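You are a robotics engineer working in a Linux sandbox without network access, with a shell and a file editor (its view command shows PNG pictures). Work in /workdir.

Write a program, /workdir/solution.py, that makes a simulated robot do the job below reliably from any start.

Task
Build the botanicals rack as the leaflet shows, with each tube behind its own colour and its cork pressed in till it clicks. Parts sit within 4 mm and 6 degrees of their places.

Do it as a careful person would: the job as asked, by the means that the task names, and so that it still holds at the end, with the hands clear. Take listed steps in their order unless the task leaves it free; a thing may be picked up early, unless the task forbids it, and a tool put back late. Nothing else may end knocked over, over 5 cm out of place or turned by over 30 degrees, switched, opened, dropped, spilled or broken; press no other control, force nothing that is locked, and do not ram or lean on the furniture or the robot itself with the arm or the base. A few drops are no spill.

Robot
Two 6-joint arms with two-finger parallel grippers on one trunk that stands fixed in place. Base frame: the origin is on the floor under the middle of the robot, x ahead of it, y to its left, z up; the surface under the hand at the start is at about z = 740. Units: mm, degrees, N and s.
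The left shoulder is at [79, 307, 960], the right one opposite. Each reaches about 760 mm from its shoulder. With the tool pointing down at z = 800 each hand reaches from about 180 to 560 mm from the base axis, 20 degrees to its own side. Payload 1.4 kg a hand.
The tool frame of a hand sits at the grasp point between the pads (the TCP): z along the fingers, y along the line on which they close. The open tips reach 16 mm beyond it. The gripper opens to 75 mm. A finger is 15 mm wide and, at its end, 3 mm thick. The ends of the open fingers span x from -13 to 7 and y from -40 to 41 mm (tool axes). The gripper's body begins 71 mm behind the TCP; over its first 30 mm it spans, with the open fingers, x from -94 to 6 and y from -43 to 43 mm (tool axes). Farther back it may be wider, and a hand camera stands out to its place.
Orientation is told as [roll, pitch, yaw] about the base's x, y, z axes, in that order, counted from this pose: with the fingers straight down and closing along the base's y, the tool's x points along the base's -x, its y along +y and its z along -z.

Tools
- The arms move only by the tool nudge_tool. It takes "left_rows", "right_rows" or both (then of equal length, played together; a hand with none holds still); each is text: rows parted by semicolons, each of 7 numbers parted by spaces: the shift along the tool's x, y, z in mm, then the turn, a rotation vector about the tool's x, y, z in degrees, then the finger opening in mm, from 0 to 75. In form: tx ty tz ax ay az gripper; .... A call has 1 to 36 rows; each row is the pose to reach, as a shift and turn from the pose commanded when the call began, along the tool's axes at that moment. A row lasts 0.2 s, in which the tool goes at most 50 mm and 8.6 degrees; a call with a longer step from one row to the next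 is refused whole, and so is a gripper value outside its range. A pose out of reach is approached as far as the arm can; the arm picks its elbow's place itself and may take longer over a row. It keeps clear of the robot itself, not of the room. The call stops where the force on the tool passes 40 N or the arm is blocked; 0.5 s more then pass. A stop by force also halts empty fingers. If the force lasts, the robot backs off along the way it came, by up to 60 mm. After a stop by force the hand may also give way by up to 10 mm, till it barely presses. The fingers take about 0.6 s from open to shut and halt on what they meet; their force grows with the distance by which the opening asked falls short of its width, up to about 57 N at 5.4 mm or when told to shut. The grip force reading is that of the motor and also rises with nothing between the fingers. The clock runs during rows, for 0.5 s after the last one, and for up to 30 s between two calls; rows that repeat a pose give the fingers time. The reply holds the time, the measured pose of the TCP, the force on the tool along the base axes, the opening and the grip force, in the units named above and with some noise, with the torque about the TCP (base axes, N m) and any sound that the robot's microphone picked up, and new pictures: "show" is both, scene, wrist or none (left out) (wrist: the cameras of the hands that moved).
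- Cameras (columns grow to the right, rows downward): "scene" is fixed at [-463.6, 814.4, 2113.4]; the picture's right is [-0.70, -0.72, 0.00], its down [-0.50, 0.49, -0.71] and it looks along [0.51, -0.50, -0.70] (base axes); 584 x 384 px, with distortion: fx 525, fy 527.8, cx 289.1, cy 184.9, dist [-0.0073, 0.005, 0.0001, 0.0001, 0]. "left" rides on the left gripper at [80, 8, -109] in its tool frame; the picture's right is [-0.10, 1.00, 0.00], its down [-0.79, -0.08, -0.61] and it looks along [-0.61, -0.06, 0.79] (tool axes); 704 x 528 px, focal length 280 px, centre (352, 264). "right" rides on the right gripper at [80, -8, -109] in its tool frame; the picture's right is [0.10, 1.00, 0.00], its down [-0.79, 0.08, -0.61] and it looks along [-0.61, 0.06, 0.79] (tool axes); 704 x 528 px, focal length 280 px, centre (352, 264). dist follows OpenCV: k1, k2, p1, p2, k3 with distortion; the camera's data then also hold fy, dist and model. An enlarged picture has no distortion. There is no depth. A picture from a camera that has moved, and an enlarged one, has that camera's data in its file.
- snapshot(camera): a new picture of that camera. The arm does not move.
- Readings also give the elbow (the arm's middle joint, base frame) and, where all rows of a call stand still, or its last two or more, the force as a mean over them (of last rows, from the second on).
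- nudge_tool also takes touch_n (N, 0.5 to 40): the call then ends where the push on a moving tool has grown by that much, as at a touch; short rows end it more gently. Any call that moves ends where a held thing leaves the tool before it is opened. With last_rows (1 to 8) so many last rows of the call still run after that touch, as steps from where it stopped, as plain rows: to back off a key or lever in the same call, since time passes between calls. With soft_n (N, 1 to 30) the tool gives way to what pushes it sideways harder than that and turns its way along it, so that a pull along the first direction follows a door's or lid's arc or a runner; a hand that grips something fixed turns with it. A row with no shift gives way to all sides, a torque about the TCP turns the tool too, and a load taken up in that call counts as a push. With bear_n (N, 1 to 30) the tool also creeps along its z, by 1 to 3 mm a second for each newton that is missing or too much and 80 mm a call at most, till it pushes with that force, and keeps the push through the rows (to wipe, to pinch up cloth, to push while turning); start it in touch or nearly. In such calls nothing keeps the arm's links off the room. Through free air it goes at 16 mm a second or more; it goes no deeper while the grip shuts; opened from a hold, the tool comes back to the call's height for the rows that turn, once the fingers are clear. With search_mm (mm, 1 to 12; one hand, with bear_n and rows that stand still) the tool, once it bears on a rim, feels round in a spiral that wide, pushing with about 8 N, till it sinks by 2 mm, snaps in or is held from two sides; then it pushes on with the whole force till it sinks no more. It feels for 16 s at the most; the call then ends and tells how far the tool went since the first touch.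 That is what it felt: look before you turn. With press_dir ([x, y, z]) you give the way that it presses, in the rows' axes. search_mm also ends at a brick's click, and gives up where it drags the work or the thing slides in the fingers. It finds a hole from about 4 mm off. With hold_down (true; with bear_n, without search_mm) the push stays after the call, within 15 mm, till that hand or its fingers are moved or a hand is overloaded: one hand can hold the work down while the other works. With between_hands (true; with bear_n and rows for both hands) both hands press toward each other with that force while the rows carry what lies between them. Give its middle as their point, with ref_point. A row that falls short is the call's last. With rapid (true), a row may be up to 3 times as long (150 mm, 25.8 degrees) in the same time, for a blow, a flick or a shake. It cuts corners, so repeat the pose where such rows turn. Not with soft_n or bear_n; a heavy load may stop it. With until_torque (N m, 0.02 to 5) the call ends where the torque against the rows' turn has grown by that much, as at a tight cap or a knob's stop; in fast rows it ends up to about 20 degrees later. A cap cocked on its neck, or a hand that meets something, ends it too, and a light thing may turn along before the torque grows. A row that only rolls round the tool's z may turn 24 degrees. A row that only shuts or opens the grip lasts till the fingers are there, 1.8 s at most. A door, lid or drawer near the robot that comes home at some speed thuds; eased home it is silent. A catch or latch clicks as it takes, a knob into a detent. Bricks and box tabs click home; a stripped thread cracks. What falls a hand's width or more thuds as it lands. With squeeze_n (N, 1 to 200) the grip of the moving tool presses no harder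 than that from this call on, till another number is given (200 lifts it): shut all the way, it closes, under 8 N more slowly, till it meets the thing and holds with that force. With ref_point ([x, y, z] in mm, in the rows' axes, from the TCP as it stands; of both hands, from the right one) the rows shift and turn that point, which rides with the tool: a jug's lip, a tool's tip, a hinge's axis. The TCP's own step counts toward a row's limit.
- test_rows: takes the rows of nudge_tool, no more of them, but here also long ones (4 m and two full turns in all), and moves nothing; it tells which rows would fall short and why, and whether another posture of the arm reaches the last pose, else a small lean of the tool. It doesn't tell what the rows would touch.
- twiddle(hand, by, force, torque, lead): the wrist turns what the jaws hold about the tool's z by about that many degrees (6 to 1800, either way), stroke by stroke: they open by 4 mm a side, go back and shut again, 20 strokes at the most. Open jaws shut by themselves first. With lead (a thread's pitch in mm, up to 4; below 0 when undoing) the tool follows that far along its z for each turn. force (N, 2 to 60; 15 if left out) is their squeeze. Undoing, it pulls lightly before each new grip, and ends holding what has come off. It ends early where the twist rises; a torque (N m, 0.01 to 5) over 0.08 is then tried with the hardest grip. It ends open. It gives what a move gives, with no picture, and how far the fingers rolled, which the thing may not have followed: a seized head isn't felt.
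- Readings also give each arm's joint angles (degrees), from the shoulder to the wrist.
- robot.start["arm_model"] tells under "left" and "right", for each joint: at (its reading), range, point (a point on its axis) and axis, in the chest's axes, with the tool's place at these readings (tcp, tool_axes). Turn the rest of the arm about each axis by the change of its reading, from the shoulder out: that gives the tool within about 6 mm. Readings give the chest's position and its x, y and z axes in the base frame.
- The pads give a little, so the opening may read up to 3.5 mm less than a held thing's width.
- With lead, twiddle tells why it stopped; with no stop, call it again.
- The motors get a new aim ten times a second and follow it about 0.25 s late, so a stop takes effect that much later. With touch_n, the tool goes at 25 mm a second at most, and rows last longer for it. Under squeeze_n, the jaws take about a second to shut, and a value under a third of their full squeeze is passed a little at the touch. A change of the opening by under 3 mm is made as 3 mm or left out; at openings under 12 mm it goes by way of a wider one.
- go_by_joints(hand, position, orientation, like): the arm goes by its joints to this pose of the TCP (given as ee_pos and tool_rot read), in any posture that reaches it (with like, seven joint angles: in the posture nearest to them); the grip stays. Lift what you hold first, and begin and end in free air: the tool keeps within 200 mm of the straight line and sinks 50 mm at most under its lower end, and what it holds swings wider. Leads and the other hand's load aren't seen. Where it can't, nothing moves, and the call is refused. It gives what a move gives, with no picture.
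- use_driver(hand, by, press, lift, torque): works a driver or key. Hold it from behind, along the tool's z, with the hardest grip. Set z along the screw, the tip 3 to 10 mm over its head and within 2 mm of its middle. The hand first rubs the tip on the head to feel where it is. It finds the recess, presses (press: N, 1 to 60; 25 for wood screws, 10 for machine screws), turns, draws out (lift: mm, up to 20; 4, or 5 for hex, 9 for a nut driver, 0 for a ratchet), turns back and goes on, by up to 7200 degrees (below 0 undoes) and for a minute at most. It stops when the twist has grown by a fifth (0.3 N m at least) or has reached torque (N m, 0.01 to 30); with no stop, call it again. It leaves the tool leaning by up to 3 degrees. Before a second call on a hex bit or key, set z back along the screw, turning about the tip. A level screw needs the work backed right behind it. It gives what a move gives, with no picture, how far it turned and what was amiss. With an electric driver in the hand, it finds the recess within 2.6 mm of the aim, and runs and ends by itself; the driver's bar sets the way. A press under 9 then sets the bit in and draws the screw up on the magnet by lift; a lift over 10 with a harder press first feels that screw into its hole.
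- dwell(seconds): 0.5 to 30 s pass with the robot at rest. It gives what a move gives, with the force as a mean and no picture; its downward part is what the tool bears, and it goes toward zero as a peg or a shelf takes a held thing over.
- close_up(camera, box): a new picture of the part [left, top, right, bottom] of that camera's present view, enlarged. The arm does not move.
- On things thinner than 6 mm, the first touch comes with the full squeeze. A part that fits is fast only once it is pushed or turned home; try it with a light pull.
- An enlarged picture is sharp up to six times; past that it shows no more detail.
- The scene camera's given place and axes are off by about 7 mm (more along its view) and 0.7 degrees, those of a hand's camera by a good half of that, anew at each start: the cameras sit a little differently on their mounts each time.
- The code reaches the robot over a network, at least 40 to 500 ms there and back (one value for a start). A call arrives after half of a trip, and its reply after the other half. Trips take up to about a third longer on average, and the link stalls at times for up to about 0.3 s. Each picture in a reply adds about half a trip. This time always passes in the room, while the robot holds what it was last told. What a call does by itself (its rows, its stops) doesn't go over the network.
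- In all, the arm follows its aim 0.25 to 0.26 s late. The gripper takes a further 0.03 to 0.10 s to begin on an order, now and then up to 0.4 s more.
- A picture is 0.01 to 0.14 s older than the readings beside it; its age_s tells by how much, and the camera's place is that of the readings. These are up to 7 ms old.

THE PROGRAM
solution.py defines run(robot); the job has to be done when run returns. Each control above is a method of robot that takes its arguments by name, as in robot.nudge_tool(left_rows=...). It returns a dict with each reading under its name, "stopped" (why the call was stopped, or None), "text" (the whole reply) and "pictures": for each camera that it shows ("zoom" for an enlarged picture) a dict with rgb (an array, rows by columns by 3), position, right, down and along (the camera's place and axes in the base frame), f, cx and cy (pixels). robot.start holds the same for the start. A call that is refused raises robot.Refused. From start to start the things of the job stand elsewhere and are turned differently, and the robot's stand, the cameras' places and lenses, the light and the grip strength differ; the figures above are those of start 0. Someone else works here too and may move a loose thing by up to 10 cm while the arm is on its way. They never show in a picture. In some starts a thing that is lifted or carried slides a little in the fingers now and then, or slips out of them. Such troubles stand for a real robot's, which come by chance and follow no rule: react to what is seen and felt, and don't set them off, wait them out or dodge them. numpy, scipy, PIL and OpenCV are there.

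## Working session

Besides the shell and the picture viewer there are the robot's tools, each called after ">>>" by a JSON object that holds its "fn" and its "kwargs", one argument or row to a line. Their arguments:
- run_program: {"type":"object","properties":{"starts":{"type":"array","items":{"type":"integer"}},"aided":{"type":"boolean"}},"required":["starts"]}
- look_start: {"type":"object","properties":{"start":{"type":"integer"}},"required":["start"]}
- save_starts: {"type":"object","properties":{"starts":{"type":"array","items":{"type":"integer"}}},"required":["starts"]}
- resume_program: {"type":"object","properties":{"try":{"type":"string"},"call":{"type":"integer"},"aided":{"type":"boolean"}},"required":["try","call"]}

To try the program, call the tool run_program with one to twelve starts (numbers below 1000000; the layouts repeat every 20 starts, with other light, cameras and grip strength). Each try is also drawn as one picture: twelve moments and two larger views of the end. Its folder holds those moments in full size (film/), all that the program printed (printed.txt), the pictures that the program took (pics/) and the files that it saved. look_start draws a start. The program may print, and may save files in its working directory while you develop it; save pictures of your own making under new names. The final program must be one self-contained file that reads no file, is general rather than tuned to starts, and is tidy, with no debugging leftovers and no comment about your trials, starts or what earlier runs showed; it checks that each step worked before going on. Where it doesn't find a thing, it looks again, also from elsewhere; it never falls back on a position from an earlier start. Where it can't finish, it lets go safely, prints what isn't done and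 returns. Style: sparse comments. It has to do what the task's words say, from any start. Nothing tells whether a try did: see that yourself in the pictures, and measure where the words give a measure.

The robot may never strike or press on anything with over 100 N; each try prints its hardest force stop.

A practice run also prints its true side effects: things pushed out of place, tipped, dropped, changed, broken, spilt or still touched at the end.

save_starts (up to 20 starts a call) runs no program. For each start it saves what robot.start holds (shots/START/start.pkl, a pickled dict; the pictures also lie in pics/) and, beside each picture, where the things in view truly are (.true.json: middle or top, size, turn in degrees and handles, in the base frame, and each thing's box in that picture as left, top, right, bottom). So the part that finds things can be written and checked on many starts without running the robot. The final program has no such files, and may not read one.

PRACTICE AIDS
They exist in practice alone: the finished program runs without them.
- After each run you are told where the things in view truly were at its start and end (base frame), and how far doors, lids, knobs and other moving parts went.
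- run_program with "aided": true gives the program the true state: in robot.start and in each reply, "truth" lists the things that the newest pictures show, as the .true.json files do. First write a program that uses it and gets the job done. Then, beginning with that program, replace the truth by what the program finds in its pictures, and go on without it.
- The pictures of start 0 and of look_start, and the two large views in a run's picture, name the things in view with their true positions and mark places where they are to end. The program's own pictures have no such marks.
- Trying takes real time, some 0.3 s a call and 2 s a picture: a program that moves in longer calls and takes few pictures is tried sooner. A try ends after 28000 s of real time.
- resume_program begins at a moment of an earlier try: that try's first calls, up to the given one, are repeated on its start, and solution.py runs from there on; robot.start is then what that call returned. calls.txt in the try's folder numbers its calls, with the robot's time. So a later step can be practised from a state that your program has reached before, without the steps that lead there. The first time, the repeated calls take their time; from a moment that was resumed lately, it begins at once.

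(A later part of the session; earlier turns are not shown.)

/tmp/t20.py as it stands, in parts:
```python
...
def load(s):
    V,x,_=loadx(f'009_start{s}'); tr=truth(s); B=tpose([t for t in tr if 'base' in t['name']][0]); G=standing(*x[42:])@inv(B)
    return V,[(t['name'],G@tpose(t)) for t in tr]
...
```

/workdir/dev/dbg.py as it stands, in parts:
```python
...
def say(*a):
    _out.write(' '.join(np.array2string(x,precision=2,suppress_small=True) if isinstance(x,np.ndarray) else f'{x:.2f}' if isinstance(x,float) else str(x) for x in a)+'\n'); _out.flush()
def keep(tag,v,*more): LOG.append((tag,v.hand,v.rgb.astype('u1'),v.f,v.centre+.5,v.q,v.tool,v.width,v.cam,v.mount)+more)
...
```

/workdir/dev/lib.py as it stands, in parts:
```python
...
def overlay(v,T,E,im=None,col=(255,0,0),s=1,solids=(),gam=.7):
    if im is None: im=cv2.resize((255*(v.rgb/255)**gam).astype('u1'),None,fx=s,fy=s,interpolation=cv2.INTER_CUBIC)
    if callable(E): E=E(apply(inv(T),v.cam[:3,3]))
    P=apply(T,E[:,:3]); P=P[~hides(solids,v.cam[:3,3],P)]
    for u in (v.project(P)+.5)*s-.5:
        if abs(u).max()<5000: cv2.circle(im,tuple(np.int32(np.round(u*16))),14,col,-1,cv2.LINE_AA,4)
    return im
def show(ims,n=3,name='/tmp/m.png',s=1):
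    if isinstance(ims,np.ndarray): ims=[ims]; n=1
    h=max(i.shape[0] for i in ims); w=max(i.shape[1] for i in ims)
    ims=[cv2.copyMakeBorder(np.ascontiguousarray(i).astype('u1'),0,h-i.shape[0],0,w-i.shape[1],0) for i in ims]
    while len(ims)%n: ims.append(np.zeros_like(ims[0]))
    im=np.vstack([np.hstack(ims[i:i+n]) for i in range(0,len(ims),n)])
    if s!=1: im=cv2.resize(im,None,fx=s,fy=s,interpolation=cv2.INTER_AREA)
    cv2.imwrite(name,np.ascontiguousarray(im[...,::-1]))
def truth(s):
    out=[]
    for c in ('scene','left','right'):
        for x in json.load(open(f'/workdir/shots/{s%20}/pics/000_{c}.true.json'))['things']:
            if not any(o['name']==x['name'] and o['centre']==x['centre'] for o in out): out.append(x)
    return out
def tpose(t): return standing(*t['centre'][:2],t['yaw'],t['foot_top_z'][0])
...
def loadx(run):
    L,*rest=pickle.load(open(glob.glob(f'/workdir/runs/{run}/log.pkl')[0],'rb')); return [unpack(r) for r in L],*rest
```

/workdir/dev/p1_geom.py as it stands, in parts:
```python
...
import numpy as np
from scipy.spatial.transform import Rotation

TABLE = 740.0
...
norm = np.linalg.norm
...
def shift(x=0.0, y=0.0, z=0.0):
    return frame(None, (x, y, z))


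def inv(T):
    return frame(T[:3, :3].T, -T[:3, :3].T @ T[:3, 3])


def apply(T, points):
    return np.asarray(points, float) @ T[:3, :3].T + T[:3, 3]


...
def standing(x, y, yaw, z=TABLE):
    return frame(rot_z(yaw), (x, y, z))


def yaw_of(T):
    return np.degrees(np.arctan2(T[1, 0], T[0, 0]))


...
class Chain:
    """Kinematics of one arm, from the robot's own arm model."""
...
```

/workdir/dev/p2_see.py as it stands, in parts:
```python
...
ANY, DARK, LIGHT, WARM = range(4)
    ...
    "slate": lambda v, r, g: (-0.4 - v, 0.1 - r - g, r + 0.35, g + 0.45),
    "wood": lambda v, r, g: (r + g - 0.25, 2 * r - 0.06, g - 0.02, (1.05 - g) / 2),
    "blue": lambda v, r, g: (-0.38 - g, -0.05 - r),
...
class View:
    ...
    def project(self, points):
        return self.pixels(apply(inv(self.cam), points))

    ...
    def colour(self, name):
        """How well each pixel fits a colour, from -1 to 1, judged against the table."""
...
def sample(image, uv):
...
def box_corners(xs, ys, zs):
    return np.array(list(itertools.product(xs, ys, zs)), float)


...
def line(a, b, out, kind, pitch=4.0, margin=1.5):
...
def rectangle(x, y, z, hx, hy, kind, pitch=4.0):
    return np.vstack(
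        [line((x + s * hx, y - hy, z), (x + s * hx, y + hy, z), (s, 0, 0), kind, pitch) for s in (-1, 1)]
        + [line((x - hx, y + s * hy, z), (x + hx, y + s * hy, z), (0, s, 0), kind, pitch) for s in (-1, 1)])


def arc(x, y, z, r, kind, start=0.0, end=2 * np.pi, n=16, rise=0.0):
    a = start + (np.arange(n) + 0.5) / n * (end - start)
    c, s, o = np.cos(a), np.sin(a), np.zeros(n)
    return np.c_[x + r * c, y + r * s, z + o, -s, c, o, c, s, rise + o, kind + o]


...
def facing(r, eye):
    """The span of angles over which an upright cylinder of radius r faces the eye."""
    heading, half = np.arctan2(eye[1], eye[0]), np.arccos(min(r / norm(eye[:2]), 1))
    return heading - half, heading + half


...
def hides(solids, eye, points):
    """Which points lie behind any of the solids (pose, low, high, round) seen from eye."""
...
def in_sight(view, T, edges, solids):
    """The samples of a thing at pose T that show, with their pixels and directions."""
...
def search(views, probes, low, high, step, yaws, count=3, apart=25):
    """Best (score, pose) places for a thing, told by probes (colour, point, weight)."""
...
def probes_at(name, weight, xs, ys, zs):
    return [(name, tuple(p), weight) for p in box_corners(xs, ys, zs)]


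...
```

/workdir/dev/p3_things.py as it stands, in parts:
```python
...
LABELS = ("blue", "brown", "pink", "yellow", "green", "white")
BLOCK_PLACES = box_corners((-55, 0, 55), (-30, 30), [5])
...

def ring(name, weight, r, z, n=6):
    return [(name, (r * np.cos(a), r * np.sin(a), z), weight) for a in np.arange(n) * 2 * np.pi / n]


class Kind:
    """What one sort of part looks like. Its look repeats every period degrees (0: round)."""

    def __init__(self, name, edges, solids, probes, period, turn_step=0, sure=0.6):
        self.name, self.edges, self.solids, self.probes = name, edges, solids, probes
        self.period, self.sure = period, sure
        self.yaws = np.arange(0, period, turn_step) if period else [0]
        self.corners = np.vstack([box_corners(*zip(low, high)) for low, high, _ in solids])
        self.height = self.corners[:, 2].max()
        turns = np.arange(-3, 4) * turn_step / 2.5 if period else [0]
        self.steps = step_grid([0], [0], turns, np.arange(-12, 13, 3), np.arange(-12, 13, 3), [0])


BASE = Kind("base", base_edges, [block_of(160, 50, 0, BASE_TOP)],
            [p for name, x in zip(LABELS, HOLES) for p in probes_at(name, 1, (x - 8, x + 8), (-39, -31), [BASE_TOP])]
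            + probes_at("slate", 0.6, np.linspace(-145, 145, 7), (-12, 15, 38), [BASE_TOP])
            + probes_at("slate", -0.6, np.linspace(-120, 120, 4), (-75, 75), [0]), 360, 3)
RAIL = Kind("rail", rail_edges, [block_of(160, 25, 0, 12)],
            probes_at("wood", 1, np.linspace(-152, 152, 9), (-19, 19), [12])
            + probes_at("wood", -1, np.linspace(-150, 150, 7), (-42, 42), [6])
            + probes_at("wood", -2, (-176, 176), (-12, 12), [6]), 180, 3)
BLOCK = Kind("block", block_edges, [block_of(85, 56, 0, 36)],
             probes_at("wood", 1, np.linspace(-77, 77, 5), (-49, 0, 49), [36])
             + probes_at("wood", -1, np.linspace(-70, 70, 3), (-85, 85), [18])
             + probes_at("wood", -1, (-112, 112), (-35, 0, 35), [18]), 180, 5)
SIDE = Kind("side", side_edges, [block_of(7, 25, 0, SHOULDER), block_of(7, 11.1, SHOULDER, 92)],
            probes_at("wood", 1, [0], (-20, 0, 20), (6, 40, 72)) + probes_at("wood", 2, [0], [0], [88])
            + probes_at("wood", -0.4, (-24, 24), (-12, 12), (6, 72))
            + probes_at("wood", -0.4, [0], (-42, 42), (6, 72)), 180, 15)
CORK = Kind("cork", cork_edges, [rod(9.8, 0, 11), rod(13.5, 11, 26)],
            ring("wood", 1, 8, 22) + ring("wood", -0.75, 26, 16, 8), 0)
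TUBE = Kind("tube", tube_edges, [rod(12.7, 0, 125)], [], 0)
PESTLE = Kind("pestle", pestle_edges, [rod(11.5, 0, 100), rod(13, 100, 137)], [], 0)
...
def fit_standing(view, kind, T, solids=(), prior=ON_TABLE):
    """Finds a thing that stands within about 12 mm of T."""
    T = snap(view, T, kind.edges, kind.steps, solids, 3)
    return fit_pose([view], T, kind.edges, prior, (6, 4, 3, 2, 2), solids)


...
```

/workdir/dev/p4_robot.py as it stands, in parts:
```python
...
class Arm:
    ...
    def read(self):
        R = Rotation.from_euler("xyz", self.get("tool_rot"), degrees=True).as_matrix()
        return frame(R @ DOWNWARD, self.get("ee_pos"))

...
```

```bash
cd /workdir; cat dev/dbg.py dev/x6.py dev/x5.py dev/lib.py dev/mont.py; cat /tmp/t20.py
```

```text
# ---- dev logging
import pickle as _pk, time as _tm
LOG=[]; _out=open('log.txt','w')
def say(*a):
    _out.write(' '.join(np.array2string(x,precision=2,suppress_small=True) if isinstance(x,np.ndarray) else f'{x:.2f}' if isinstance(x,float) else str(x) for x in a)+'\n'); _out.flush()
def keep(tag,v,*more): LOG.append((tag,v.hand,v.rgb.astype('u1'),v.f,v.centre+.5,v.q,v.tool,v.width,v.cam,v.mount)+more)
_call=Link.call; _n=[0]
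def _logged(self,name,**k):
    r=_call(self,name,**k); _n[0]+=1
    if name in('snapshot','close_up'): say(' #%d'%_n[0],name); return r
    h='left' if 'left_rows' in k or k.get('hand')=='left' else 'right'
    o={a:b for a,b in k.items() if 'rows' not in a or a=='last_rows'}; rows=k.get(h+'_rows','').split(';')
    extra=[l for l in r['text'].split('\n') if l and not any(l.startswith(p) for p in('time','left_','right_','chest'))]
    say(' #%d'%_n[0],h[0],len(rows),'['+' '.join('%.1f'%float(v) for v in rows[-1].split())+']',o or '','->',r[h+'_ee_pos'],r[h+'_tool_rot'],'F',r[h+'_contact_force'],'w',r[h+'_gripper_width'],r['stopped'] or '',' | '.join(extra)[:300])
    return r
Link.call=_logged
SURVEY=((270,330,1010,0,0),(410,330,1000,5,8),(420,170,985,-25,12),(400,-10,960,-15,25),(350,60,975,-55,5),(270,90,990,0,3))
def run(robot):
    link=Link(robot); cal=Calibration(robot.start); arms={h:Arm(link,cal,h) for h in HANDS}
    park=lambda h: tool_pose((230,SIGN[h]*400,1000),SIGN[h]*20)
    for h in HANDS: arms[h].move(park(h),pace=45)
    first=True; allv=[]
    for h in HANDS:
        a=arms[h]; s=SIGN[h]; views=[]
        for x,y,z,yaw,tilt in SURVEY:
            a.move(tool_pose((x,s*y,z),s*yaw,tilt),pace=45,rest=1); views.append(a.look())
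        a.move(park(h),pace=45)
        a.mount=fit_mount(views,a.nominal)
        for v in views[::-1]:
            a.place_view(v); f=search_base(v); ok=None
            if f.good>.6 and f.count>100:
                if first: cal.forget_base(f.T); first=False
                ok=cal.learn(v,f,True)
            say(h,round(f.good,2),f.count,ok)
        allv+=views
    for v in allv: keep('survey',arms[v.hand].place_view(v))
    _pk.dump((LOG,cal.x,None),open('log.pkl','wb'))
import pickle
LOG=[]
def keep(tag,v): LOG.append((tag,v.hand,v.rgb.astype('u1'),v.f,v.centre+.5,v.q,v.tool,v.width,v.cam,v.mount))
def run(robot):
    link=Link(robot); cal=Calibration(robot.start); arms={h:Arm(link,cal,h) for h in HANDS}
    tr=robot.start['truth']; tr=tr['things'] if isinstance(tr,dict) else tr
    g=lambda n:[standing(*t['centre'][:2],t['yaw'],t['foot_top_z'][0]) for t in tr if n in t['name']]
    park=lambda h: tool_pose((250,SIGN[h]*400,1000))
    for h in HANDS: arms[h].move(park(h),pace=45)
    first=True
    for h in HANDS:
        a=arms[h]; s=SIGN[h]; views=[]
        for x,y,z,yaw,tilt in ((400,380,1020,0,5),(430,230,1010,-20,10),(370,70,1000,-50,5),(400,-40,960,-15,25),(300,90,950,10,15)):
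            a.move(tool_pose((x,s*y,z),s*yaw,tilt),pace=45,rest=1); views.append(a.look())
        a.mount=fit_mount(views,a.nominal)
        for v in views[::-1]:
            a.place_view(v); f=search_base(v); ok=None
            if f.good>.6 and f.count>100:
                if first: cal.forget_base(f.T); first=False
                ok=cal.learn(v,f,True)
            print(h,round(f.good,2),f.count,ok,end='; ')
        print(cal.x[42:].round(1))
        for v in views: keep('survey',a.place_view(v))
        def see(tag,T,p,yaw,tilt,size):
            P=tool_pose(T[:3,3]+p,yaw,tilt)
            if a.room(P)<0: return
            a.move(shift(z=max(0,930-P[2,3]))@P,P,rest=1); keep(tag,a.look())
            keep(tag+'z',a.look_closely(apply(T,box_corners((-size[0],size[0]),(-size[1],size[1]),(0,size[2])))))
            if P[2,3]<930: a.move(shift(z=930-P[2,3])@P)
        if h=='left':
            for T in g('side'): see('side',T,(0,0,125),wrap(yaw_of(T)+90,180),5,(8,26,92)); see('side',T,(0,0,125),wrap(yaw_of(T)+90,180)-50,10,(8,26,92))
            for T in g('cork')[:3]: see('cork',T,(0,0,115),0,20,(14,14,26))
            T=g('rail')[0]; see('rail',T,(0,60,125),-60,0,(160,25,12)); see('rail',T,(30,0,150),0,0,(160,25,12))
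            T=g('base')[0]; see('base',T@shift(140*np.sign(T[1,0])),(0,0,120),0,10,(30,30,24))
        else:
            for n in ('lemon','corian','pink','pestle'):
                for T in g(n)[:1]: see(n,T,(-10,0,170),0,35,(14,14,130))
            T=g('rail')[0]; see('rail',T,(0,-60,125),60,0,(160,25,12))
        a.move(shift(z=1000-a.pose()[2,3])@a.pose(),park(h),pace=45)
    pickle.dump((LOG,cal.x,tr),open('log.pkl','wb'))
import glob,pickle,json,os
for f in sorted(glob.glob('/workdir/dev/p[1-9]_*.py')): exec(compile(open(f).read(),f,'exec'))
np.set_printoptions(precision=2,suppress=True,linewidth=170)
def cam_of(p): return frame(orthonormal(np.array([p['right'],p['down'],p['along']]).T),p['position'])
def read_pose(r,h): return frame(Rotation.from_euler('xyz',r[h+'_tool_rot'],degrees=True).as_matrix()@DOWNWARD,r[h+'_ee_pos'])
def loadv(run):
    L=pickle.load(open(glob.glob(f'/workdir/runs/{run}/log.pkl')[0],'rb')); out=[]; last=None
    for name,k,r in L:
        if 'left_ee_pos' in r: last=r
        for c,p in (r.get('pictures') or {}).items():
            h=k['camera'] if c=='zoom' else c
            if h=='scene': continue
            v=View(p,h,np.array(last[h+'_joint angles'])[Chain.JOINTS],read_pose(last,h),last[h+'_gripper_width'])
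            v.given=cam_of(p); v.tag=name; v.r=last; v.cmd=k.get('cmd',{}).get(h); out.append(v)
    return L,out
def overlay(v,T,E,im=None,col=(255,0,0),s=1,solids=(),gam=.7):
    if im is None: im=cv2.resize((255*(v.rgb/255)**gam).astype('u1'),None,fx=s,fy=s,interpolation=cv2.INTER_CUBIC)
    if callable(E): E=E(apply(inv(T),v.cam[:3,3]))
    P=apply(T,E[:,:3]); P=P[~hides(solids,v.cam[:3,3],P)]
    for u in (v.project(P)+.5)*s-.5:
        if abs(u).max()<5000: cv2.circle(im,tuple(np.int32(np.round(u*16))),14,col,-1,cv2.LINE_AA,4)
    return im
def show(ims,n=3,name='/tmp/m.png',s=1):
    if isinstance(ims,np.ndarray): ims=[ims]; n=1
    h=max(i.shape[0] for i in ims); w=max(i.shape[1] for i in ims)
    ims=[cv2.copyMakeBorder(np.ascontiguousarray(i).astype('u1'),0,h-i.shape[0],0,w-i.shape[1],0) for i in ims]
    while len(ims)%n: ims.append(np.zeros_like(ims[0]))
    im=np.vstack([np.hstack(ims[i:i+n]) for i in range(0,len(ims),n)])
    if s!=1: im=cv2.resize(im,None,fx=s,fy=s,interpolation=cv2.INTER_AREA)
    cv2.imwrite(name,np.ascontiguousarray(im[...,::-1]))
def truth(s):
    out=[]
    for c in ('scene','left','right'):
        for x in json.load(open(f'/workdir/shots/{s%20}/pics/000_{c}.true.json'))['things']:
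            if not any(o['name']==x['name'] and o['centre']==x['centre'] for o in out): out.append(x)
    return out
def tpose(t): return standing(*t['centre'][:2],t['yaw'],t['foot_top_z'][0])
def dstep(T): x=frame_step(T); return np.r_[x[:3]/DEG,x[3:]]
def unpack(rec):
    tag,h,rgb,f,c,q,tool,w,cam,mount=rec[:10]
    v=View({'rgb':rgb,'f':f,'cx':c[0],'cy':c[1]},h,q,tool,w); v.set_mount(mount); v.cam=cam; v.tag=tag; return v
def loadx(run):
    L,*rest=pickle.load(open(glob.glob(f'/workdir/runs/{run}/log.pkl')[0],'rb')); return [unpack(r) for r in L],*rest
import sys,cv2,numpy as np
out=sys.argv[1]; n=int(sys.argv[2]); fs=sys.argv[3:]
ims=[cv2.imread(f) for f in fs]
h=max(i.shape[0] for i in ims); w=max(i.shape[1] for i in ims)
ims=[cv2.copyMakeBorder(i,0,h-i.shape[0],0,w-i.shape[1],0) for i in ims]
for i,f in zip(ims,fs): cv2.putText(i,f.split('/')[-1],(4,14),0,0.5,(0,255,255),1)
while len(ims)%n: ims.append(np.zeros_like(ims[0]))
cv2.imwrite(out,np.vstack([np.hstack(ims[i:i+n]) for i in range(0,len(ims),n)]))
import sys,time; sys.path.insert(0,'/workdir/dev')
from lib import *
def load(s):
    V,x,_=loadx(f'009_start{s}'); tr=truth(s); B=tpose([t for t in tr if 'base' in t['name']][0]); G=standing(*x[42:])@inv(B)
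    return V,[(t['name'],G@tpose(t)) for t in tr]
if __name__=='__main__':
  kind={'side':SIDE,'cork':CORK,'rail':RAIL,'block':BLOCK}[sys.argv[1]]; n={'side':2,'cork':5}.get(kind.name,1); ims=[]
  for s in range(20,30):
    V,tr=load(s); Ts=[T for nm,T in tr if kind.name in nm]; t=time.time()
    c=search(V,kind.probes,*AREA,4,kind.yaws,n+3,22 if n>1 else 60); o=[]
    for sc,T in c:
        d=min([norm((T-U)[:2,3]) for U in Ts] or [999])
        fs=[(fit_standing(v,kind,T),v) for v in sorted(V,key=lambda v:-len(in_sight(v,T,kind.edges(apply(inv(T),v.cam[:3,3])),())[0])/norm(v.cam[:3,3]-T[:3,3]))[:3]]
        o.append(f"{sc:.2f}/{d:.0f}["+' '.join(f"{f.good:.2f}:{min([norm((f.T-U)[:2,3]) for U in Ts] or [999]):.0f}" for f,v in fs)+']')
    print(s,round(time.time()-t,1),' '.join(o))
```

View /workdir/start0/pics/000_scene.png

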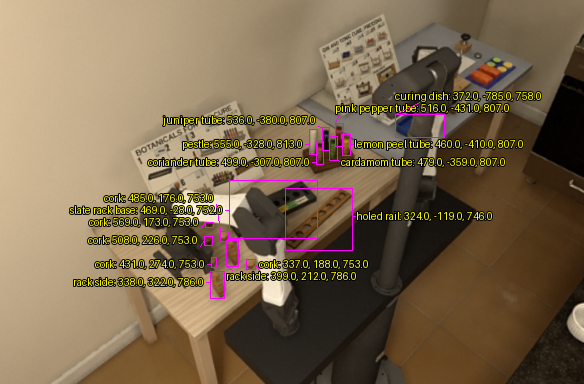

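```bash
cd /workdir; python3 - <<'E'
import sys; sys.path.insert(0,'dev')
from lib import *
tr=truth(0)
for t in tr[:20]: print({k:v for k,v in t.items() if k!='box'})
ims=[]
for s in range(20):
    im=np.full((300,560,3),255,'u1')
    P=lambda p:(int(280-p[1]*.5),int(300-(p[0]-150)*.5))
    for t in truth(s):
        T=tpose(t); sz=t['size']
        c=apply(T,[[a*sz[0]/2,b*sz[1]/2,0] for a,b in((1,1),(1,-1),(-1,-1),(-1,1))])
        cv2.polylines(im,[np.int32([P(p) for p in c])],True,(200,0,0) if 'side' in t['name'] else (0,0,200) if 'base' in t['name'] else (0,0,0))
        if 'base' in t['name']: cv2.line(im,P(apply(T,[-126,-35,0])),P(apply(T,[126,-35,0])),(0,160,0),3)
    cv2.putText(im,str(s),(5,20),0,.7,(0,0,0),2); cv2.rectangle(im,(0,0),(559,299),(128,128,128))
    ims.append(im)
show(ims,4,s=.85)
E
```

```text
{'name': 'slate rack base', 'centre': [469.0, -28.0, 752.0], 'size': [320.0, 100.0, 24.0], 'yaw': -102.0, 'tilt': 0, 'foot_top_z': [740.0, 764.0]}
{'name': 'rack side', 'centre': [399.0, 212.0, 786.0], 'size': [14.0, 50.0, 92.0], 'yaw': -101.0, 'tilt': 0, 'foot_top_z': [740.0, 832.0]}
{'name': 'rack side', 'centre': [338.0, 322.0, 786.0], 'size': [14.0, 50.0, 92.0], 'yaw': -100.0, 'tilt': 0, 'foot_top_z': [740.0, 832.0]}
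{'name': 'holed rail', 'centre': [324.0, -119.0, 746.0], 'size': [320.0, 50.0, 12.0], 'yaw': 94.0, 'tilt': 0, 'foot_top_z': [740.0, 752.0]}
{'name': 'juniper tube', 'centre': [536.0, -380.0, 807.0], 'size': [25.0, 25.0, 125.0], 'yaw': -111.0, 'tilt': 0, 'foot_top_z': [745.0, 870.0]}
{'name': 'coriander tube', 'centre': [499.0, -307.0, 807.0], 'size': [25.0, 25.0, 125.0], 'yaw': -111.0, 'tilt': 0, 'foot_top_z': [745.0, 870.0]}
{'name': 'pink pepper tube', 'centre': [516.0, -431.0, 807.0], 'size': [25.0, 25.0, 125.0], 'yaw': -111.0, 'tilt': 0, 'foot_top_z': [745.0, 870.0]}
{'name': 'lemon peel tube', 'centre': [460.0, -410.0, 807.0], 'size': [25.0, 25.0, 125.0], 'yaw': -111.0, 'tilt': 0, 'foot_top_z': [745.0, 870.0]}
{'name': 'cardamom tube', 'centre': [479.0, -359.0, 807.0], 'size': [25.0, 25.0, 125.0], 'yaw': -111.0, 'tilt': 0, 'foot_top_z': [745.0, 870.0]}
{'name': 'pestle', 'centre': [555.0, -328.0, 813.0], 'size': [26.0, 25.0, 137.0], 'yaw': -111.0, 'tilt': 0, 'foot_top_z': [745.0, 882.0]}
{'name': 'cork', 'centre': [337.0, 188.0, 753.0], 'size': [27.0, 26.0, 26.0], 'yaw': -62.0, 'tilt': 0, 'foot_top_z': [740.0, 766.0]}
{'name': 'cork', 'centre': [569.0, 173.0, 753.0], 'size': [27.0, 26.0, 26.0], 'yaw': 175.0, 'tilt': 0, 'foot_top_z': [740.0, 766.0]}
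{'name': 'cork', 'centre': [431.0, 274.0, 753.0], 'size': [27.0, 26.0, 26.0], 'yaw': -100.0, 'tilt': 0, 'foot_top_z': [740.0, 766.0]}
{'name': 'cork', 'centre': [485.0, 176.0, 753.0], 'size': [27.0, 26.0, 26.0], 'yaw': -85.0, 'tilt': 0, 'foot_top_z': [740.0, 766.0]}
{'name': 'cork', 'centre': [508.0, 226.0, 753.0], 'size': [27.0, 26.0, 26.0], 'yaw': -76.0, 'tilt': 0, 'foot_top_z': [740.0, 766.0]}
{'name': 'curing dish', 'centre': [372.0, -785.0, 758.0], 'size': [184.0, 118.0, 36.0], 'yaw': -90.0, 'tilt': 0, 'foot_top_z': [740.0, 776.0]}
```

View /tmp/m.png

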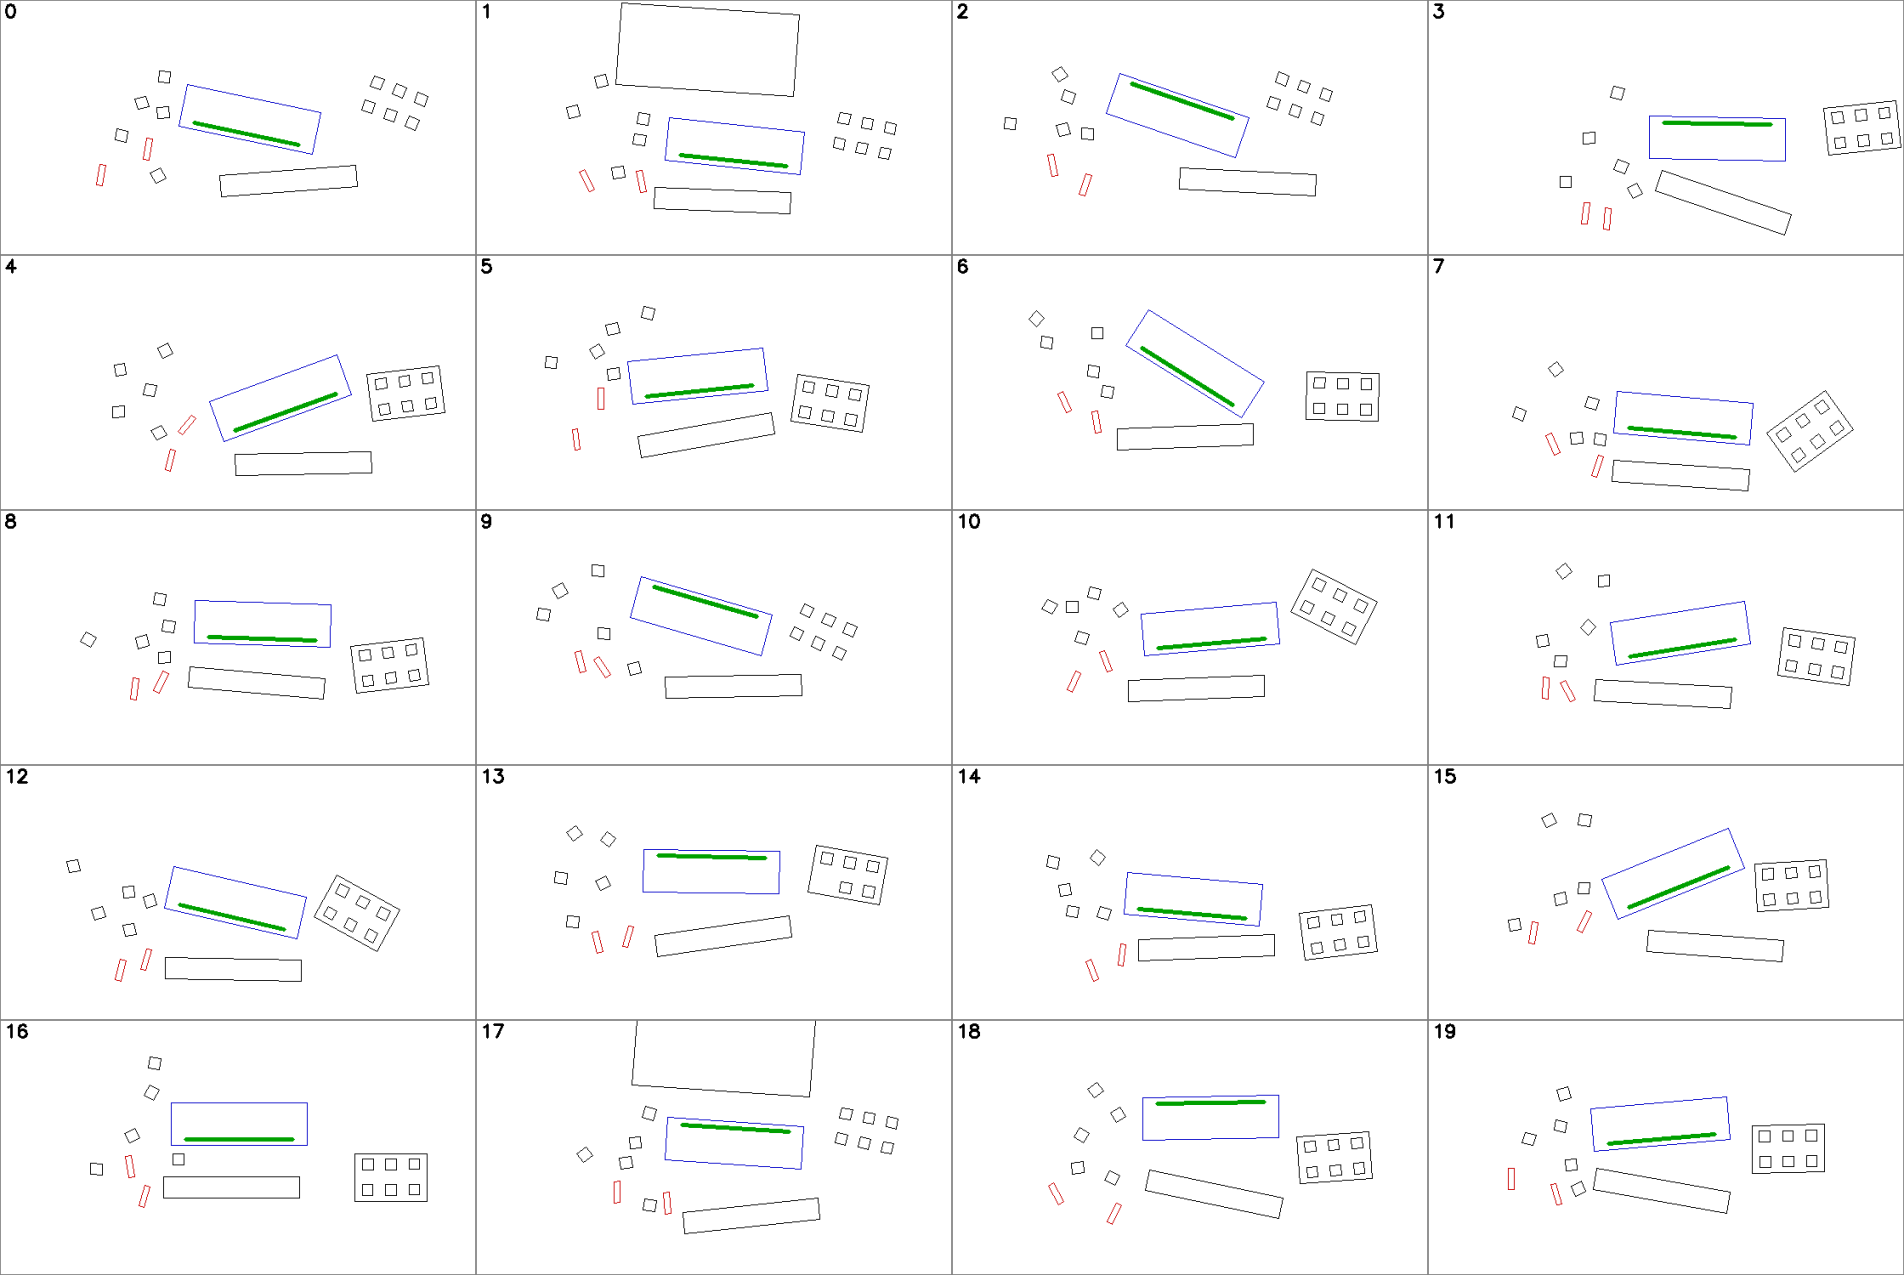

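```bash
cd /workdir; python3 - <<'E'
import re
s=open('dev/p2_see.py').read()
s=s.replace('''"wood": lambda v, r, g: (r + g - 0.25, 2 * r - 0.06, g - 0.02, (1.05 - g) / 2),''','''"wood": lambda v, r, g: (2 * r + 0.3 * np.clip(v, -1.2, 0) - 0.225, g - 0.02, (1.05 - g) / 2),''')
open('dev/p2_see.py','w').write(s)
E
python3 - <<'E'
import sys; sys.path.insert(0,'/workdir/dev')
from lib import *
V,x,_=loadx('009_start23')
show([(255*(v.rgb/255)**.8) for v in V],4,s=.66)
E
python3 /tmp/t20.py side
```

```text
20 0.5 0.71/4[0.90:1 0.95:2 0.92:2] 0.70/4[0.97:3 0.96:2 0.69:3] 0.52/538[0.41:547 0.51:543 0.50:548] 0.46/292[0.70:303 0.38:295 0.45:299] 0.44/409[0.27:410 0.32:425 0.47:402]
21 0.4 0.79/4[0.93:1 0.81:2 0.73:3] 0.71/2[0.93:1 0.93:1 0.70:2] 0.44/20[0.31:12 0.42:7 0.67:5] 0.43/281[0.50:285 0.29:280 0.57:274] 0.38/491[0.44:502 0.53:494 0.53:490]
22 0.4 0.63/3[0.99:2 0.86:2 0.71:4] 0.60/2[0.68:4 0.83:1 0.75:5] 0.46/496[0.40:494 0.37:506 0.34:497] 0.46/327[0.46:337 0.33:334 0.39:332] 0.41/351[0.45:337 0.34:343 0.31:360]
23 0.4 0.65/4[0.59:5 0.69:4 0.91:2] 0.62/5[0.97:3 0.93:4 0.74:3] 0.58/25[0.51:20 0.48:19 0.56:23] 0.47/553[0.37:561 0.39:563 0.50:555] 0.45/270[0.36:268 0.46:281 0.33:265]
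24 0.4 0.72/1[0.89:1 0.91:1 0.85:3] 0.68/1[0.95:1 0.97:2 0.95:3] 0.59/444[0.48:445 0.71:443 0.43:443] 0.46/443[0.46:450 0.70:457 0.35:455] 0.43/466[0.61:461 0.66:461 0.46:473]
25 0.4 0.69/3[0.85:5 0.77:5 0.67:3] 0.66/3[0.90:1 0.77:5 0.87:2] 0.45/463[0.39:469 0.36:458 0.44:478] 0.41/570[0.41:561 0.45:564 0.39:579] 0.38/500[0.44:493 0.43:505 0.41:505]
26 0.4 0.61/3[0.93:2 0.95:1 0.63:1] 0.59/2[0.87:4 0.96:1 0.94:2] 0.32/22[0.25:6 0.39:31 0.43:21] 0.29/507[0.52:514 0.55:518 0.52:504] 0.29/20[0.33:7 0.95:1 0.45:33]
27 0.4 0.78/3[0.96:2 0.84:2 0.74:3] 0.67/0[0.94:2 0.94:1 0.86:5] 0.59/434[0.54:440 0.30:432 0.31:442] 0.55/449[0.50:437 0.45:443 0.51:437] 0.54/483[0.45:496 0.62:474 0.42:492]
28 0.4 0.67/3[0.72:3 0.85:3 0.86:1] 0.64/2[0.84:2 0.92:2 0.77:4] 0.52/480[0.35:474 0.47:485 0.45:478] 0.47/252[0.61:256 0.38:240 0.40:258] 0.46/216[0.54:226 0.41:214 0.35:208]
29 0.4 0.76/1[0.70:4 0.92:1 0.79:2] 0.69/4[0.93:1 0.93:1 0.61:5] 0.57/344[0.63:352 0.23:355 0.39:348] 0.55/25[0.45:20 0.48:17 0.61:23] 0.54/463[0.46:476 0.55:466 0.49:470]
```

View /tmp/m.png

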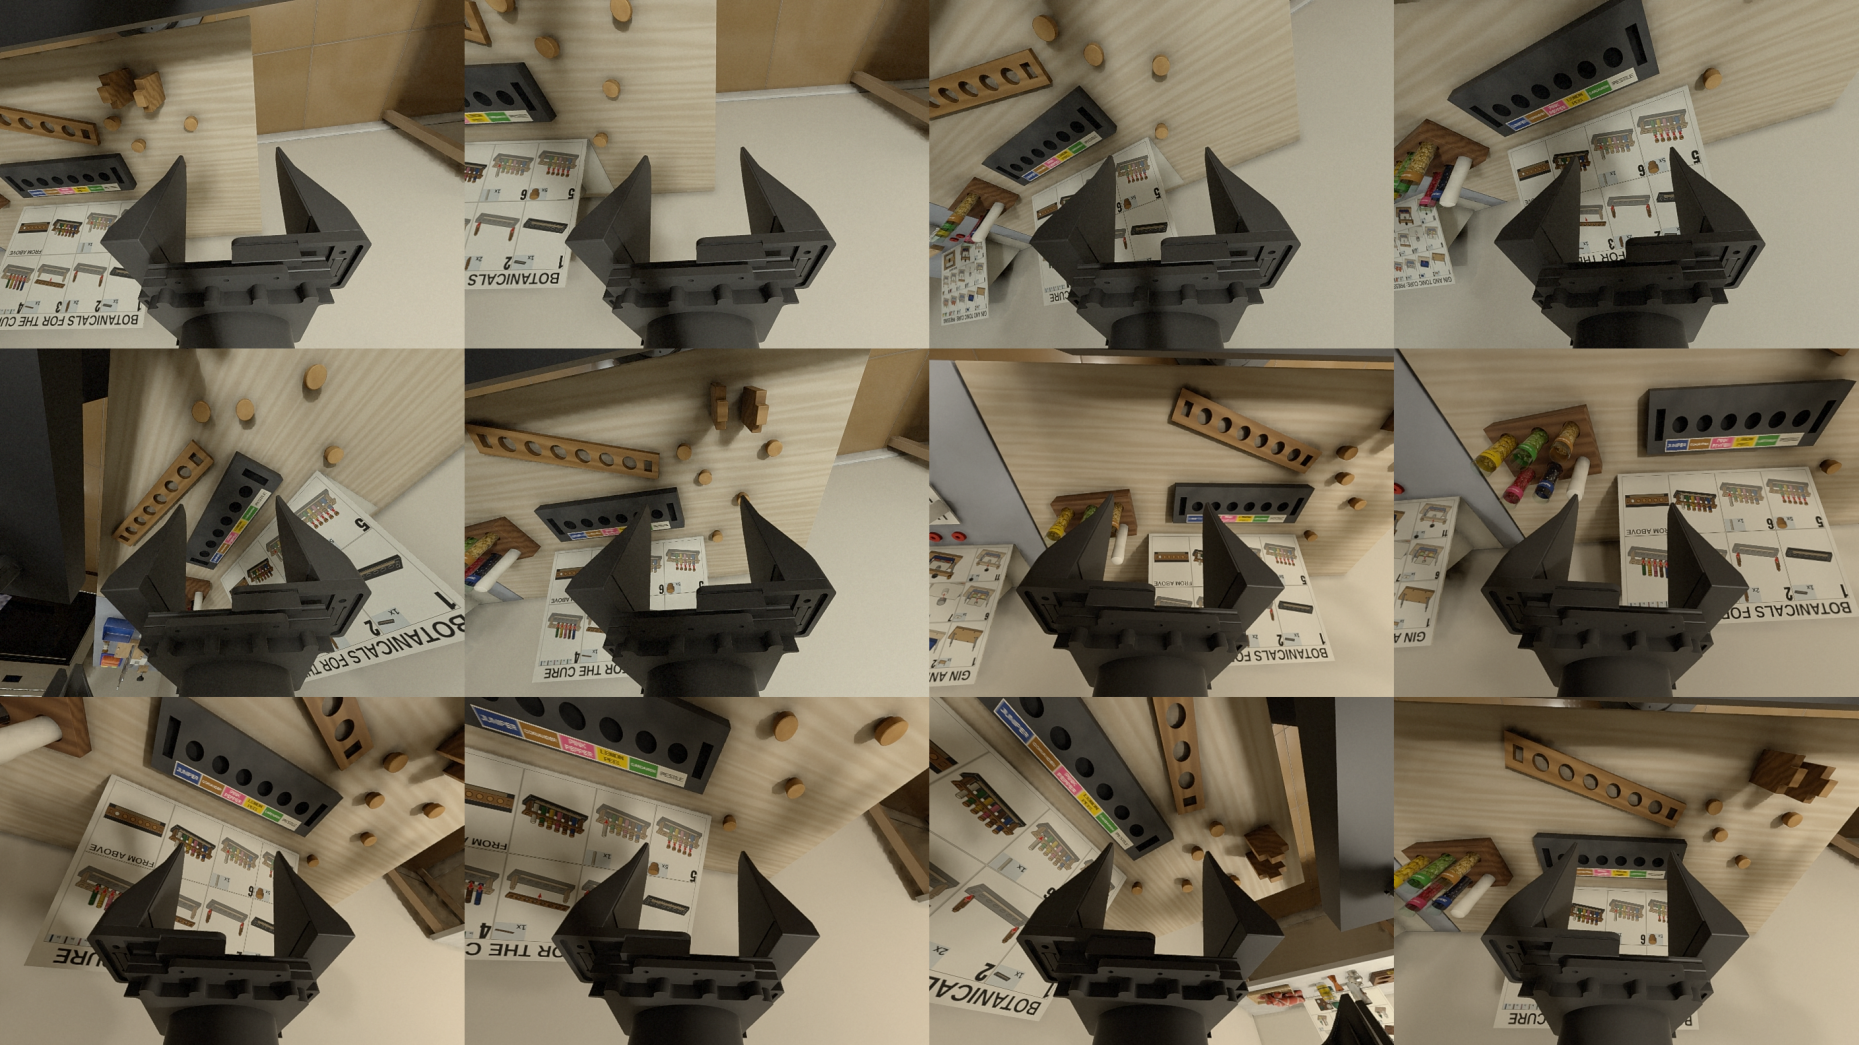

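```bash
cd /workdir; cat > /tmp/t30.py <<'E'
import sys; sys.path.insert(0,'/workdir/dev')
from lib import *
for s in (1,17):
    for t in truth(s):
        if 'leaf' in t['name'] or t['size'][0]>350 or t['size'][1]>350: print(t)
s=pickle.load(open('/workdir/shots/0/start.pkl','rb'))
c=Chain(s,'left'); print(c.points,c.axes,c.range,c.home,c.wrist, apply(inv(c.home),c.points))
E
python3 /tmp/t30.py; ls runs/008_start0 runs/008_start0/film | head -40
```

```text
{'name': 'leaflet', 'centre': [633.0, 15.0, 873.0], 'size': [420.0, 193.0, 265.0], 'yaw': -94.0, 'tilt': 0, 'foot_top_z': [740.0, 1005.0], 'box': [151, 113, 274, 239]}
{'name': 'leaflet', 'centre': [679.0, -23.0, 873.0], 'size': [420.0, 193.0, 265.0], 'yaw': -94.0, 'tilt': 0, 'foot_top_z': [740.0, 1005.0], 'box': [75, 75, 228, 274]}
[[  60.02  299.98  919.1 ]
 [  78.62  307.27  960.  ]
 [ 103.43  317.06 1222.6 ]
 [ 337.26  409.17 1200.3 ]
 [ 373.87  423.65 1126.3 ]
 [ 336.86  409.67 1091.  ]] [[ 0.    0.   -1.  ]
 [-0.37  0.93  0.  ]
 [-0.37  0.93  0.  ]
 [-0.37  0.93  0.  ]
 [ 0.93  0.37 -0.  ]
 [ 0.01 -0.01  1.  ]] [[-148.  173.]
 [ -88.  118.]
 [   2.  175.]
 [ -88.   88.]
 [   2.  178.]
 [-118.  118.]] [[ -1.    -0.    -0.01 291.86]
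 [ -0.     1.     0.01 411.48]
 [  0.01   0.01  -1.   960.4 ]
 [  0.     0.     0.     1.  ]] [ 337.12  409.16 1126.36] [[ 231.75 -111.67   41.38]
 [ 213.43 -103.83    0.46]
 [ 190.52  -90.3  -262.15]
 [ -43.65    1.06 -240.23]
 [ -80.82   14.41 -166.3 ]
 [ -44.04   -0.02 -130.94]]
runs/008_start0:
calls.txt
film
film.png
log.pkl
pics
printed.txt
solution.py

runs/008_start0/film:
00_0s.png
01_13s.png
02_21s.png
03_32s.png
04_38s.png
05_49s.png
06_56s.png
07_69s.png
08_77s.png
09_92s.png
10_101s.png
11_107s.png
```

```bash
cd /workdir; python3 - <<'E'
s=open('dev/p3_things.py').read()
s=s.replace('''def ring(name''','''def leaflet_edges(eye):
    return np.vstack([line((-210, 0, 0), (210, 0, 0), (0, -1, 0), ANY, 6)]
                     + [line((s * 210, 0, 0), (s * 210, 96, 265), (s, 0, 0), ANY, 6) for s in (-1, 1)])


def ring(name''')
s=s.replace('''AREA = ''','''LEAFLET = Kind("leaflet", leaflet_edges,
               [((-210, 0.36 * z, z), (210, 193 - 0.36 * z, z + 22), False) for z in range(0, 264, 22)],
               [p for z in (8, 50, 130) for p in probes_at("white", 1, np.linspace(-195, 195, 7), [0.36 * z], [z])]
               + probes_at("white", -1.5, np.linspace(-195, 195, 7), [-14], [0])
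               + probes_at("white", -2, (-228, 228), (10, 30), [0]), 360, 3)
LEAFLET.yaws = np.arange(-130, -49, 3)
AREA = ''')
open('dev/p3_things.py','w').write(s)
E
cat > dev/p5_scene.py <<'E'


# ------------------------------------------------------ where everything is

class Thing:
    """A part, on the table or riding with its holder (another part or an arm)."""

    def __init__(self, kind, T, name=None, holder=None):
        self.kind, self.name = kind, name or kind.name
        self.put(T, holder)
        self.seat = None

    def put(self, T, holder=None):
        self.holder = holder
        self.local = T if holder is None else inv(holder.pose()) @ T

    def pose(self):
        return self.local if self.holder is None else self.holder.pose() @ self.local


def solids_of(things, *but):
    return [(T, *solid) for thing in things if thing not in but
            for T in [thing.pose()] for solid in thing.kind.solids]


def gap(solids, points, most=30.0):
    """The least distance between points and solids, below 0 where they overlap."""
    near, far = points.min(0), points.max(0)
    for T, low, high, is_round in solids:
        middle = T[:3, :3] @ np.add(low, high) / 2 + T[:3, 3]
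        half = abs(T[:3, :3]) @ np.subtract(high, low) / 2 + max(most, 0)
        if (middle + half < near).any() or (middle - half > far).any():
            continue
        X = (points - T[:3, 3]) @ T[:3, :3]
        d = np.maximum(low - X, X - high)
        if is_round:
            d = np.c_[np.hypot(X[:, 0], X[:, 1]) - high[0], d[:, 2]]
        most = min(most, (norm(np.maximum(d, 0), axis=1) + np.minimum(d.max(1), 0)).min())
    return most


def wireframe(corners, pitch):
    return np.vstack([np.linspace(a, b, int(norm(b - a) / pitch) + 2)
                      for a, b in itertools.combinations(np.array(corners, float), 2)])


def cloud_of(kind):
    """Points spread over a part."""
    pieces = []
    for low, high, is_round in kind.solids:
        if is_round:
            pieces += [arc(0, 0, z, high[0], 0, n=8)[:, :3] for z in np.linspace(low[2], high[2], 7)]
        else:
            pieces.append(wireframe(box_corners(*zip(low, high)), 12))
    return np.vstack(pieces)


def upright(T, z=None):
    return standing(T[0, 3], T[1, 3], yaw_of(T), T[2, 3] if z is None else z)


def best_views(views, kind, T, solids, count):
    def worth(view):
        edges = in_sight(view, T, kind.edges(apply(inv(T), view.cam[:3, 3])), solids)[0]
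        return len(edges) / norm(view.cam[:3, 3] - T[:3, 3])
    return sorted(views, key=worth, reverse=True)[:count]


def find(views, kind, count, known, area=AREA):
    """Up to count standing parts of a kind, clear of the known things, the surest first."""
    solids, cloud, ranked = solids_of(known), cloud_of(kind), []
    for score, T in search(views, kind.probes, *area, 4, kind.yaws, count + 8, kind.apart):
        if len(ranked) > count + 1 or score < 0.25 or gap(solids, apply(T, cloud)) < -9:
            continue
        fits = [fit_standing(view, kind, T, solids) for view in best_views(views, kind, T, solids, 3)]
        fits.sort(key=lambda fit: -fit.good * min(fit.count, 25))
        worth = score + np.mean([fit.good * min(fit.count / 25, 1) for fit in fits[:2]])
        ranked.append((worth, upright(fits[0].T, TABLE)))
    found = []
    for worth, T in sorted(ranked, key=lambda pair: -pair[0]):
        say('  find', kind.name, worth, T[:2, 3], yaw_of(T))  #D
        if len(found) < count and worth > kind.sure and gap(solids + solids_of(found), apply(T, cloud)) > -4:
            found.append(Thing(kind, T))
    return found


def colour_scores(views, T, solids):
    """How well the band of a tube standing at T fits each label's colour."""
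    total, votes = np.zeros(len(LABELS)), 1e-3
    for view in views:
        eye = apply(inv(T), view.cam[:3, 3])
        a, b = facing(12.8, eye)
        points = apply(T, np.vstack([arc(0, 0, z, 12.8, 0, a + 0.5, b - 0.5, 6)[:, :3] for z in (97, 101, 105)]))
        uv = view.project(points)
        weight = sample(view.free, uv) * ~hides(solids, view.cam[:3, 3], points) * (view.f / norm(eye)) ** 2
        weight *= apply(inv(view.cam), points)[:, 2] > 20
        total += [weight @ sample(view.colour(name), uv) for name in LABELS]
        votes += weight.sum()
    return total / votes


def find_tubes(views, block):
    """The tubes and the pestle in the block, by colour."""
    things = [Thing(TUBE, block.pose() @ shift(*place), holder=block) for place in BLOCK_PLACES]
    scores = np.array([colour_scores(views, thing.pose(), solids_of(things, thing)) for thing in things])
    for i, j in zip(*linear_sum_assignment(-scores)):
        things[i].name, things[i].kind = LABELS[j], PESTLE if LABELS[j] == "white" else TUBE
        say('  tube', i, LABELS[j], scores[i])  #D
    return things
E
sed -i 's/^from scipy.spatial.transform import Rotation/from scipy.optimize import linear_sum_assignment\nfrom scipy.spatial.transform import Rotation/' dev/p1_geom.py
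python3 - <<'E'
s=open('/workdir/dev/p3_things.py').read()
s=s.replace('turn_step=0, sure=0.6):','turn_step=0, sure=1.1):')
s=s.replace('''        self.height = self.corners[:, 2].max()
''','''        self.height = self.corners[:, 2].max()
        self.apart = 22 if self.corners[:, 0].max() < 50 else 60
''')
open('/workdir/dev/p3_things.py','w').write(s)
s=open('/workdir/dev/lib.py').read()
s=s.replace("np.set_printoptions","SAY=[True]\ndef say(*a):\n    if SAY[0]: print(' '.join(np.array2string(x,precision=2,suppress_small=True) if isinstance(x,np.ndarray) else f'{x:.2f}' if isinstance(x,float) else str(x) for x in a))\ndef keep(*a): pass\nnp.set_printoptions",1)
open('/workdir/dev/lib.py','w').write(s)
E
cat > /tmp/t31.py <<'E'
import sys,time; sys.path.insert(0,'/workdir/dev'); sys.path.insert(0,'/tmp')
from lib import *
import lib
from t20 import load
ims=[]
for s in range(20,30):
    V,tr=load(s); t=time.time(); known=[Thing(BASE,[T for n,T in tr if 'base' in n][0])]
    rec=[]; lib.say=lambda *a: rec.append(a)
    for kind,n in((LEAFLET,1),(RAIL,1),(BLOCK,1),(SIDE,2),(CORK,5)):
        rec.clear(); f=find(V,kind,n,known); known+=f
        Ts=[T for nm,T in tr if kind.name in nm]
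        print(kind.name[:2],' '.join(f'{a[2]:.2f}' for a in rec[:n+1]),[int(min([norm((x.pose()-U)[:2,3]) for U in Ts] or [-1])) for x in f],end=' | ')
        if kind is BLOCK:
            rec.clear(); tu=find_tubes(V,f[0]); known+=tu; print([a[2][:2]+'%.1f'%(a[3][LABELS.index(a[2])]) for a in rec],end=' ')
    print(round(time.time()-t,1))
    L=known[1]; v=V[2]; ims.append(overlay(v,L.pose(),leaflet_edges))
show(ims,5,s=.5)
E
python3 /tmp/t31.py
```

```text
le 1.37 1.07 [-1] | ra 1.85 1.29 [1] | bl 0.85 0.61 [] | Traceback (most recent call last):
  File "/tmp/t31.py", line 14, in <module>
    rec.clear(); tu=find_tubes(V,f[0]); known+=tu; print([a[2][:2]+'%.1f'%(a[3][LABELS.index(a[2])]) for a in rec],end=' ')
                                 ~^^^
IndexError: list index out of range
```

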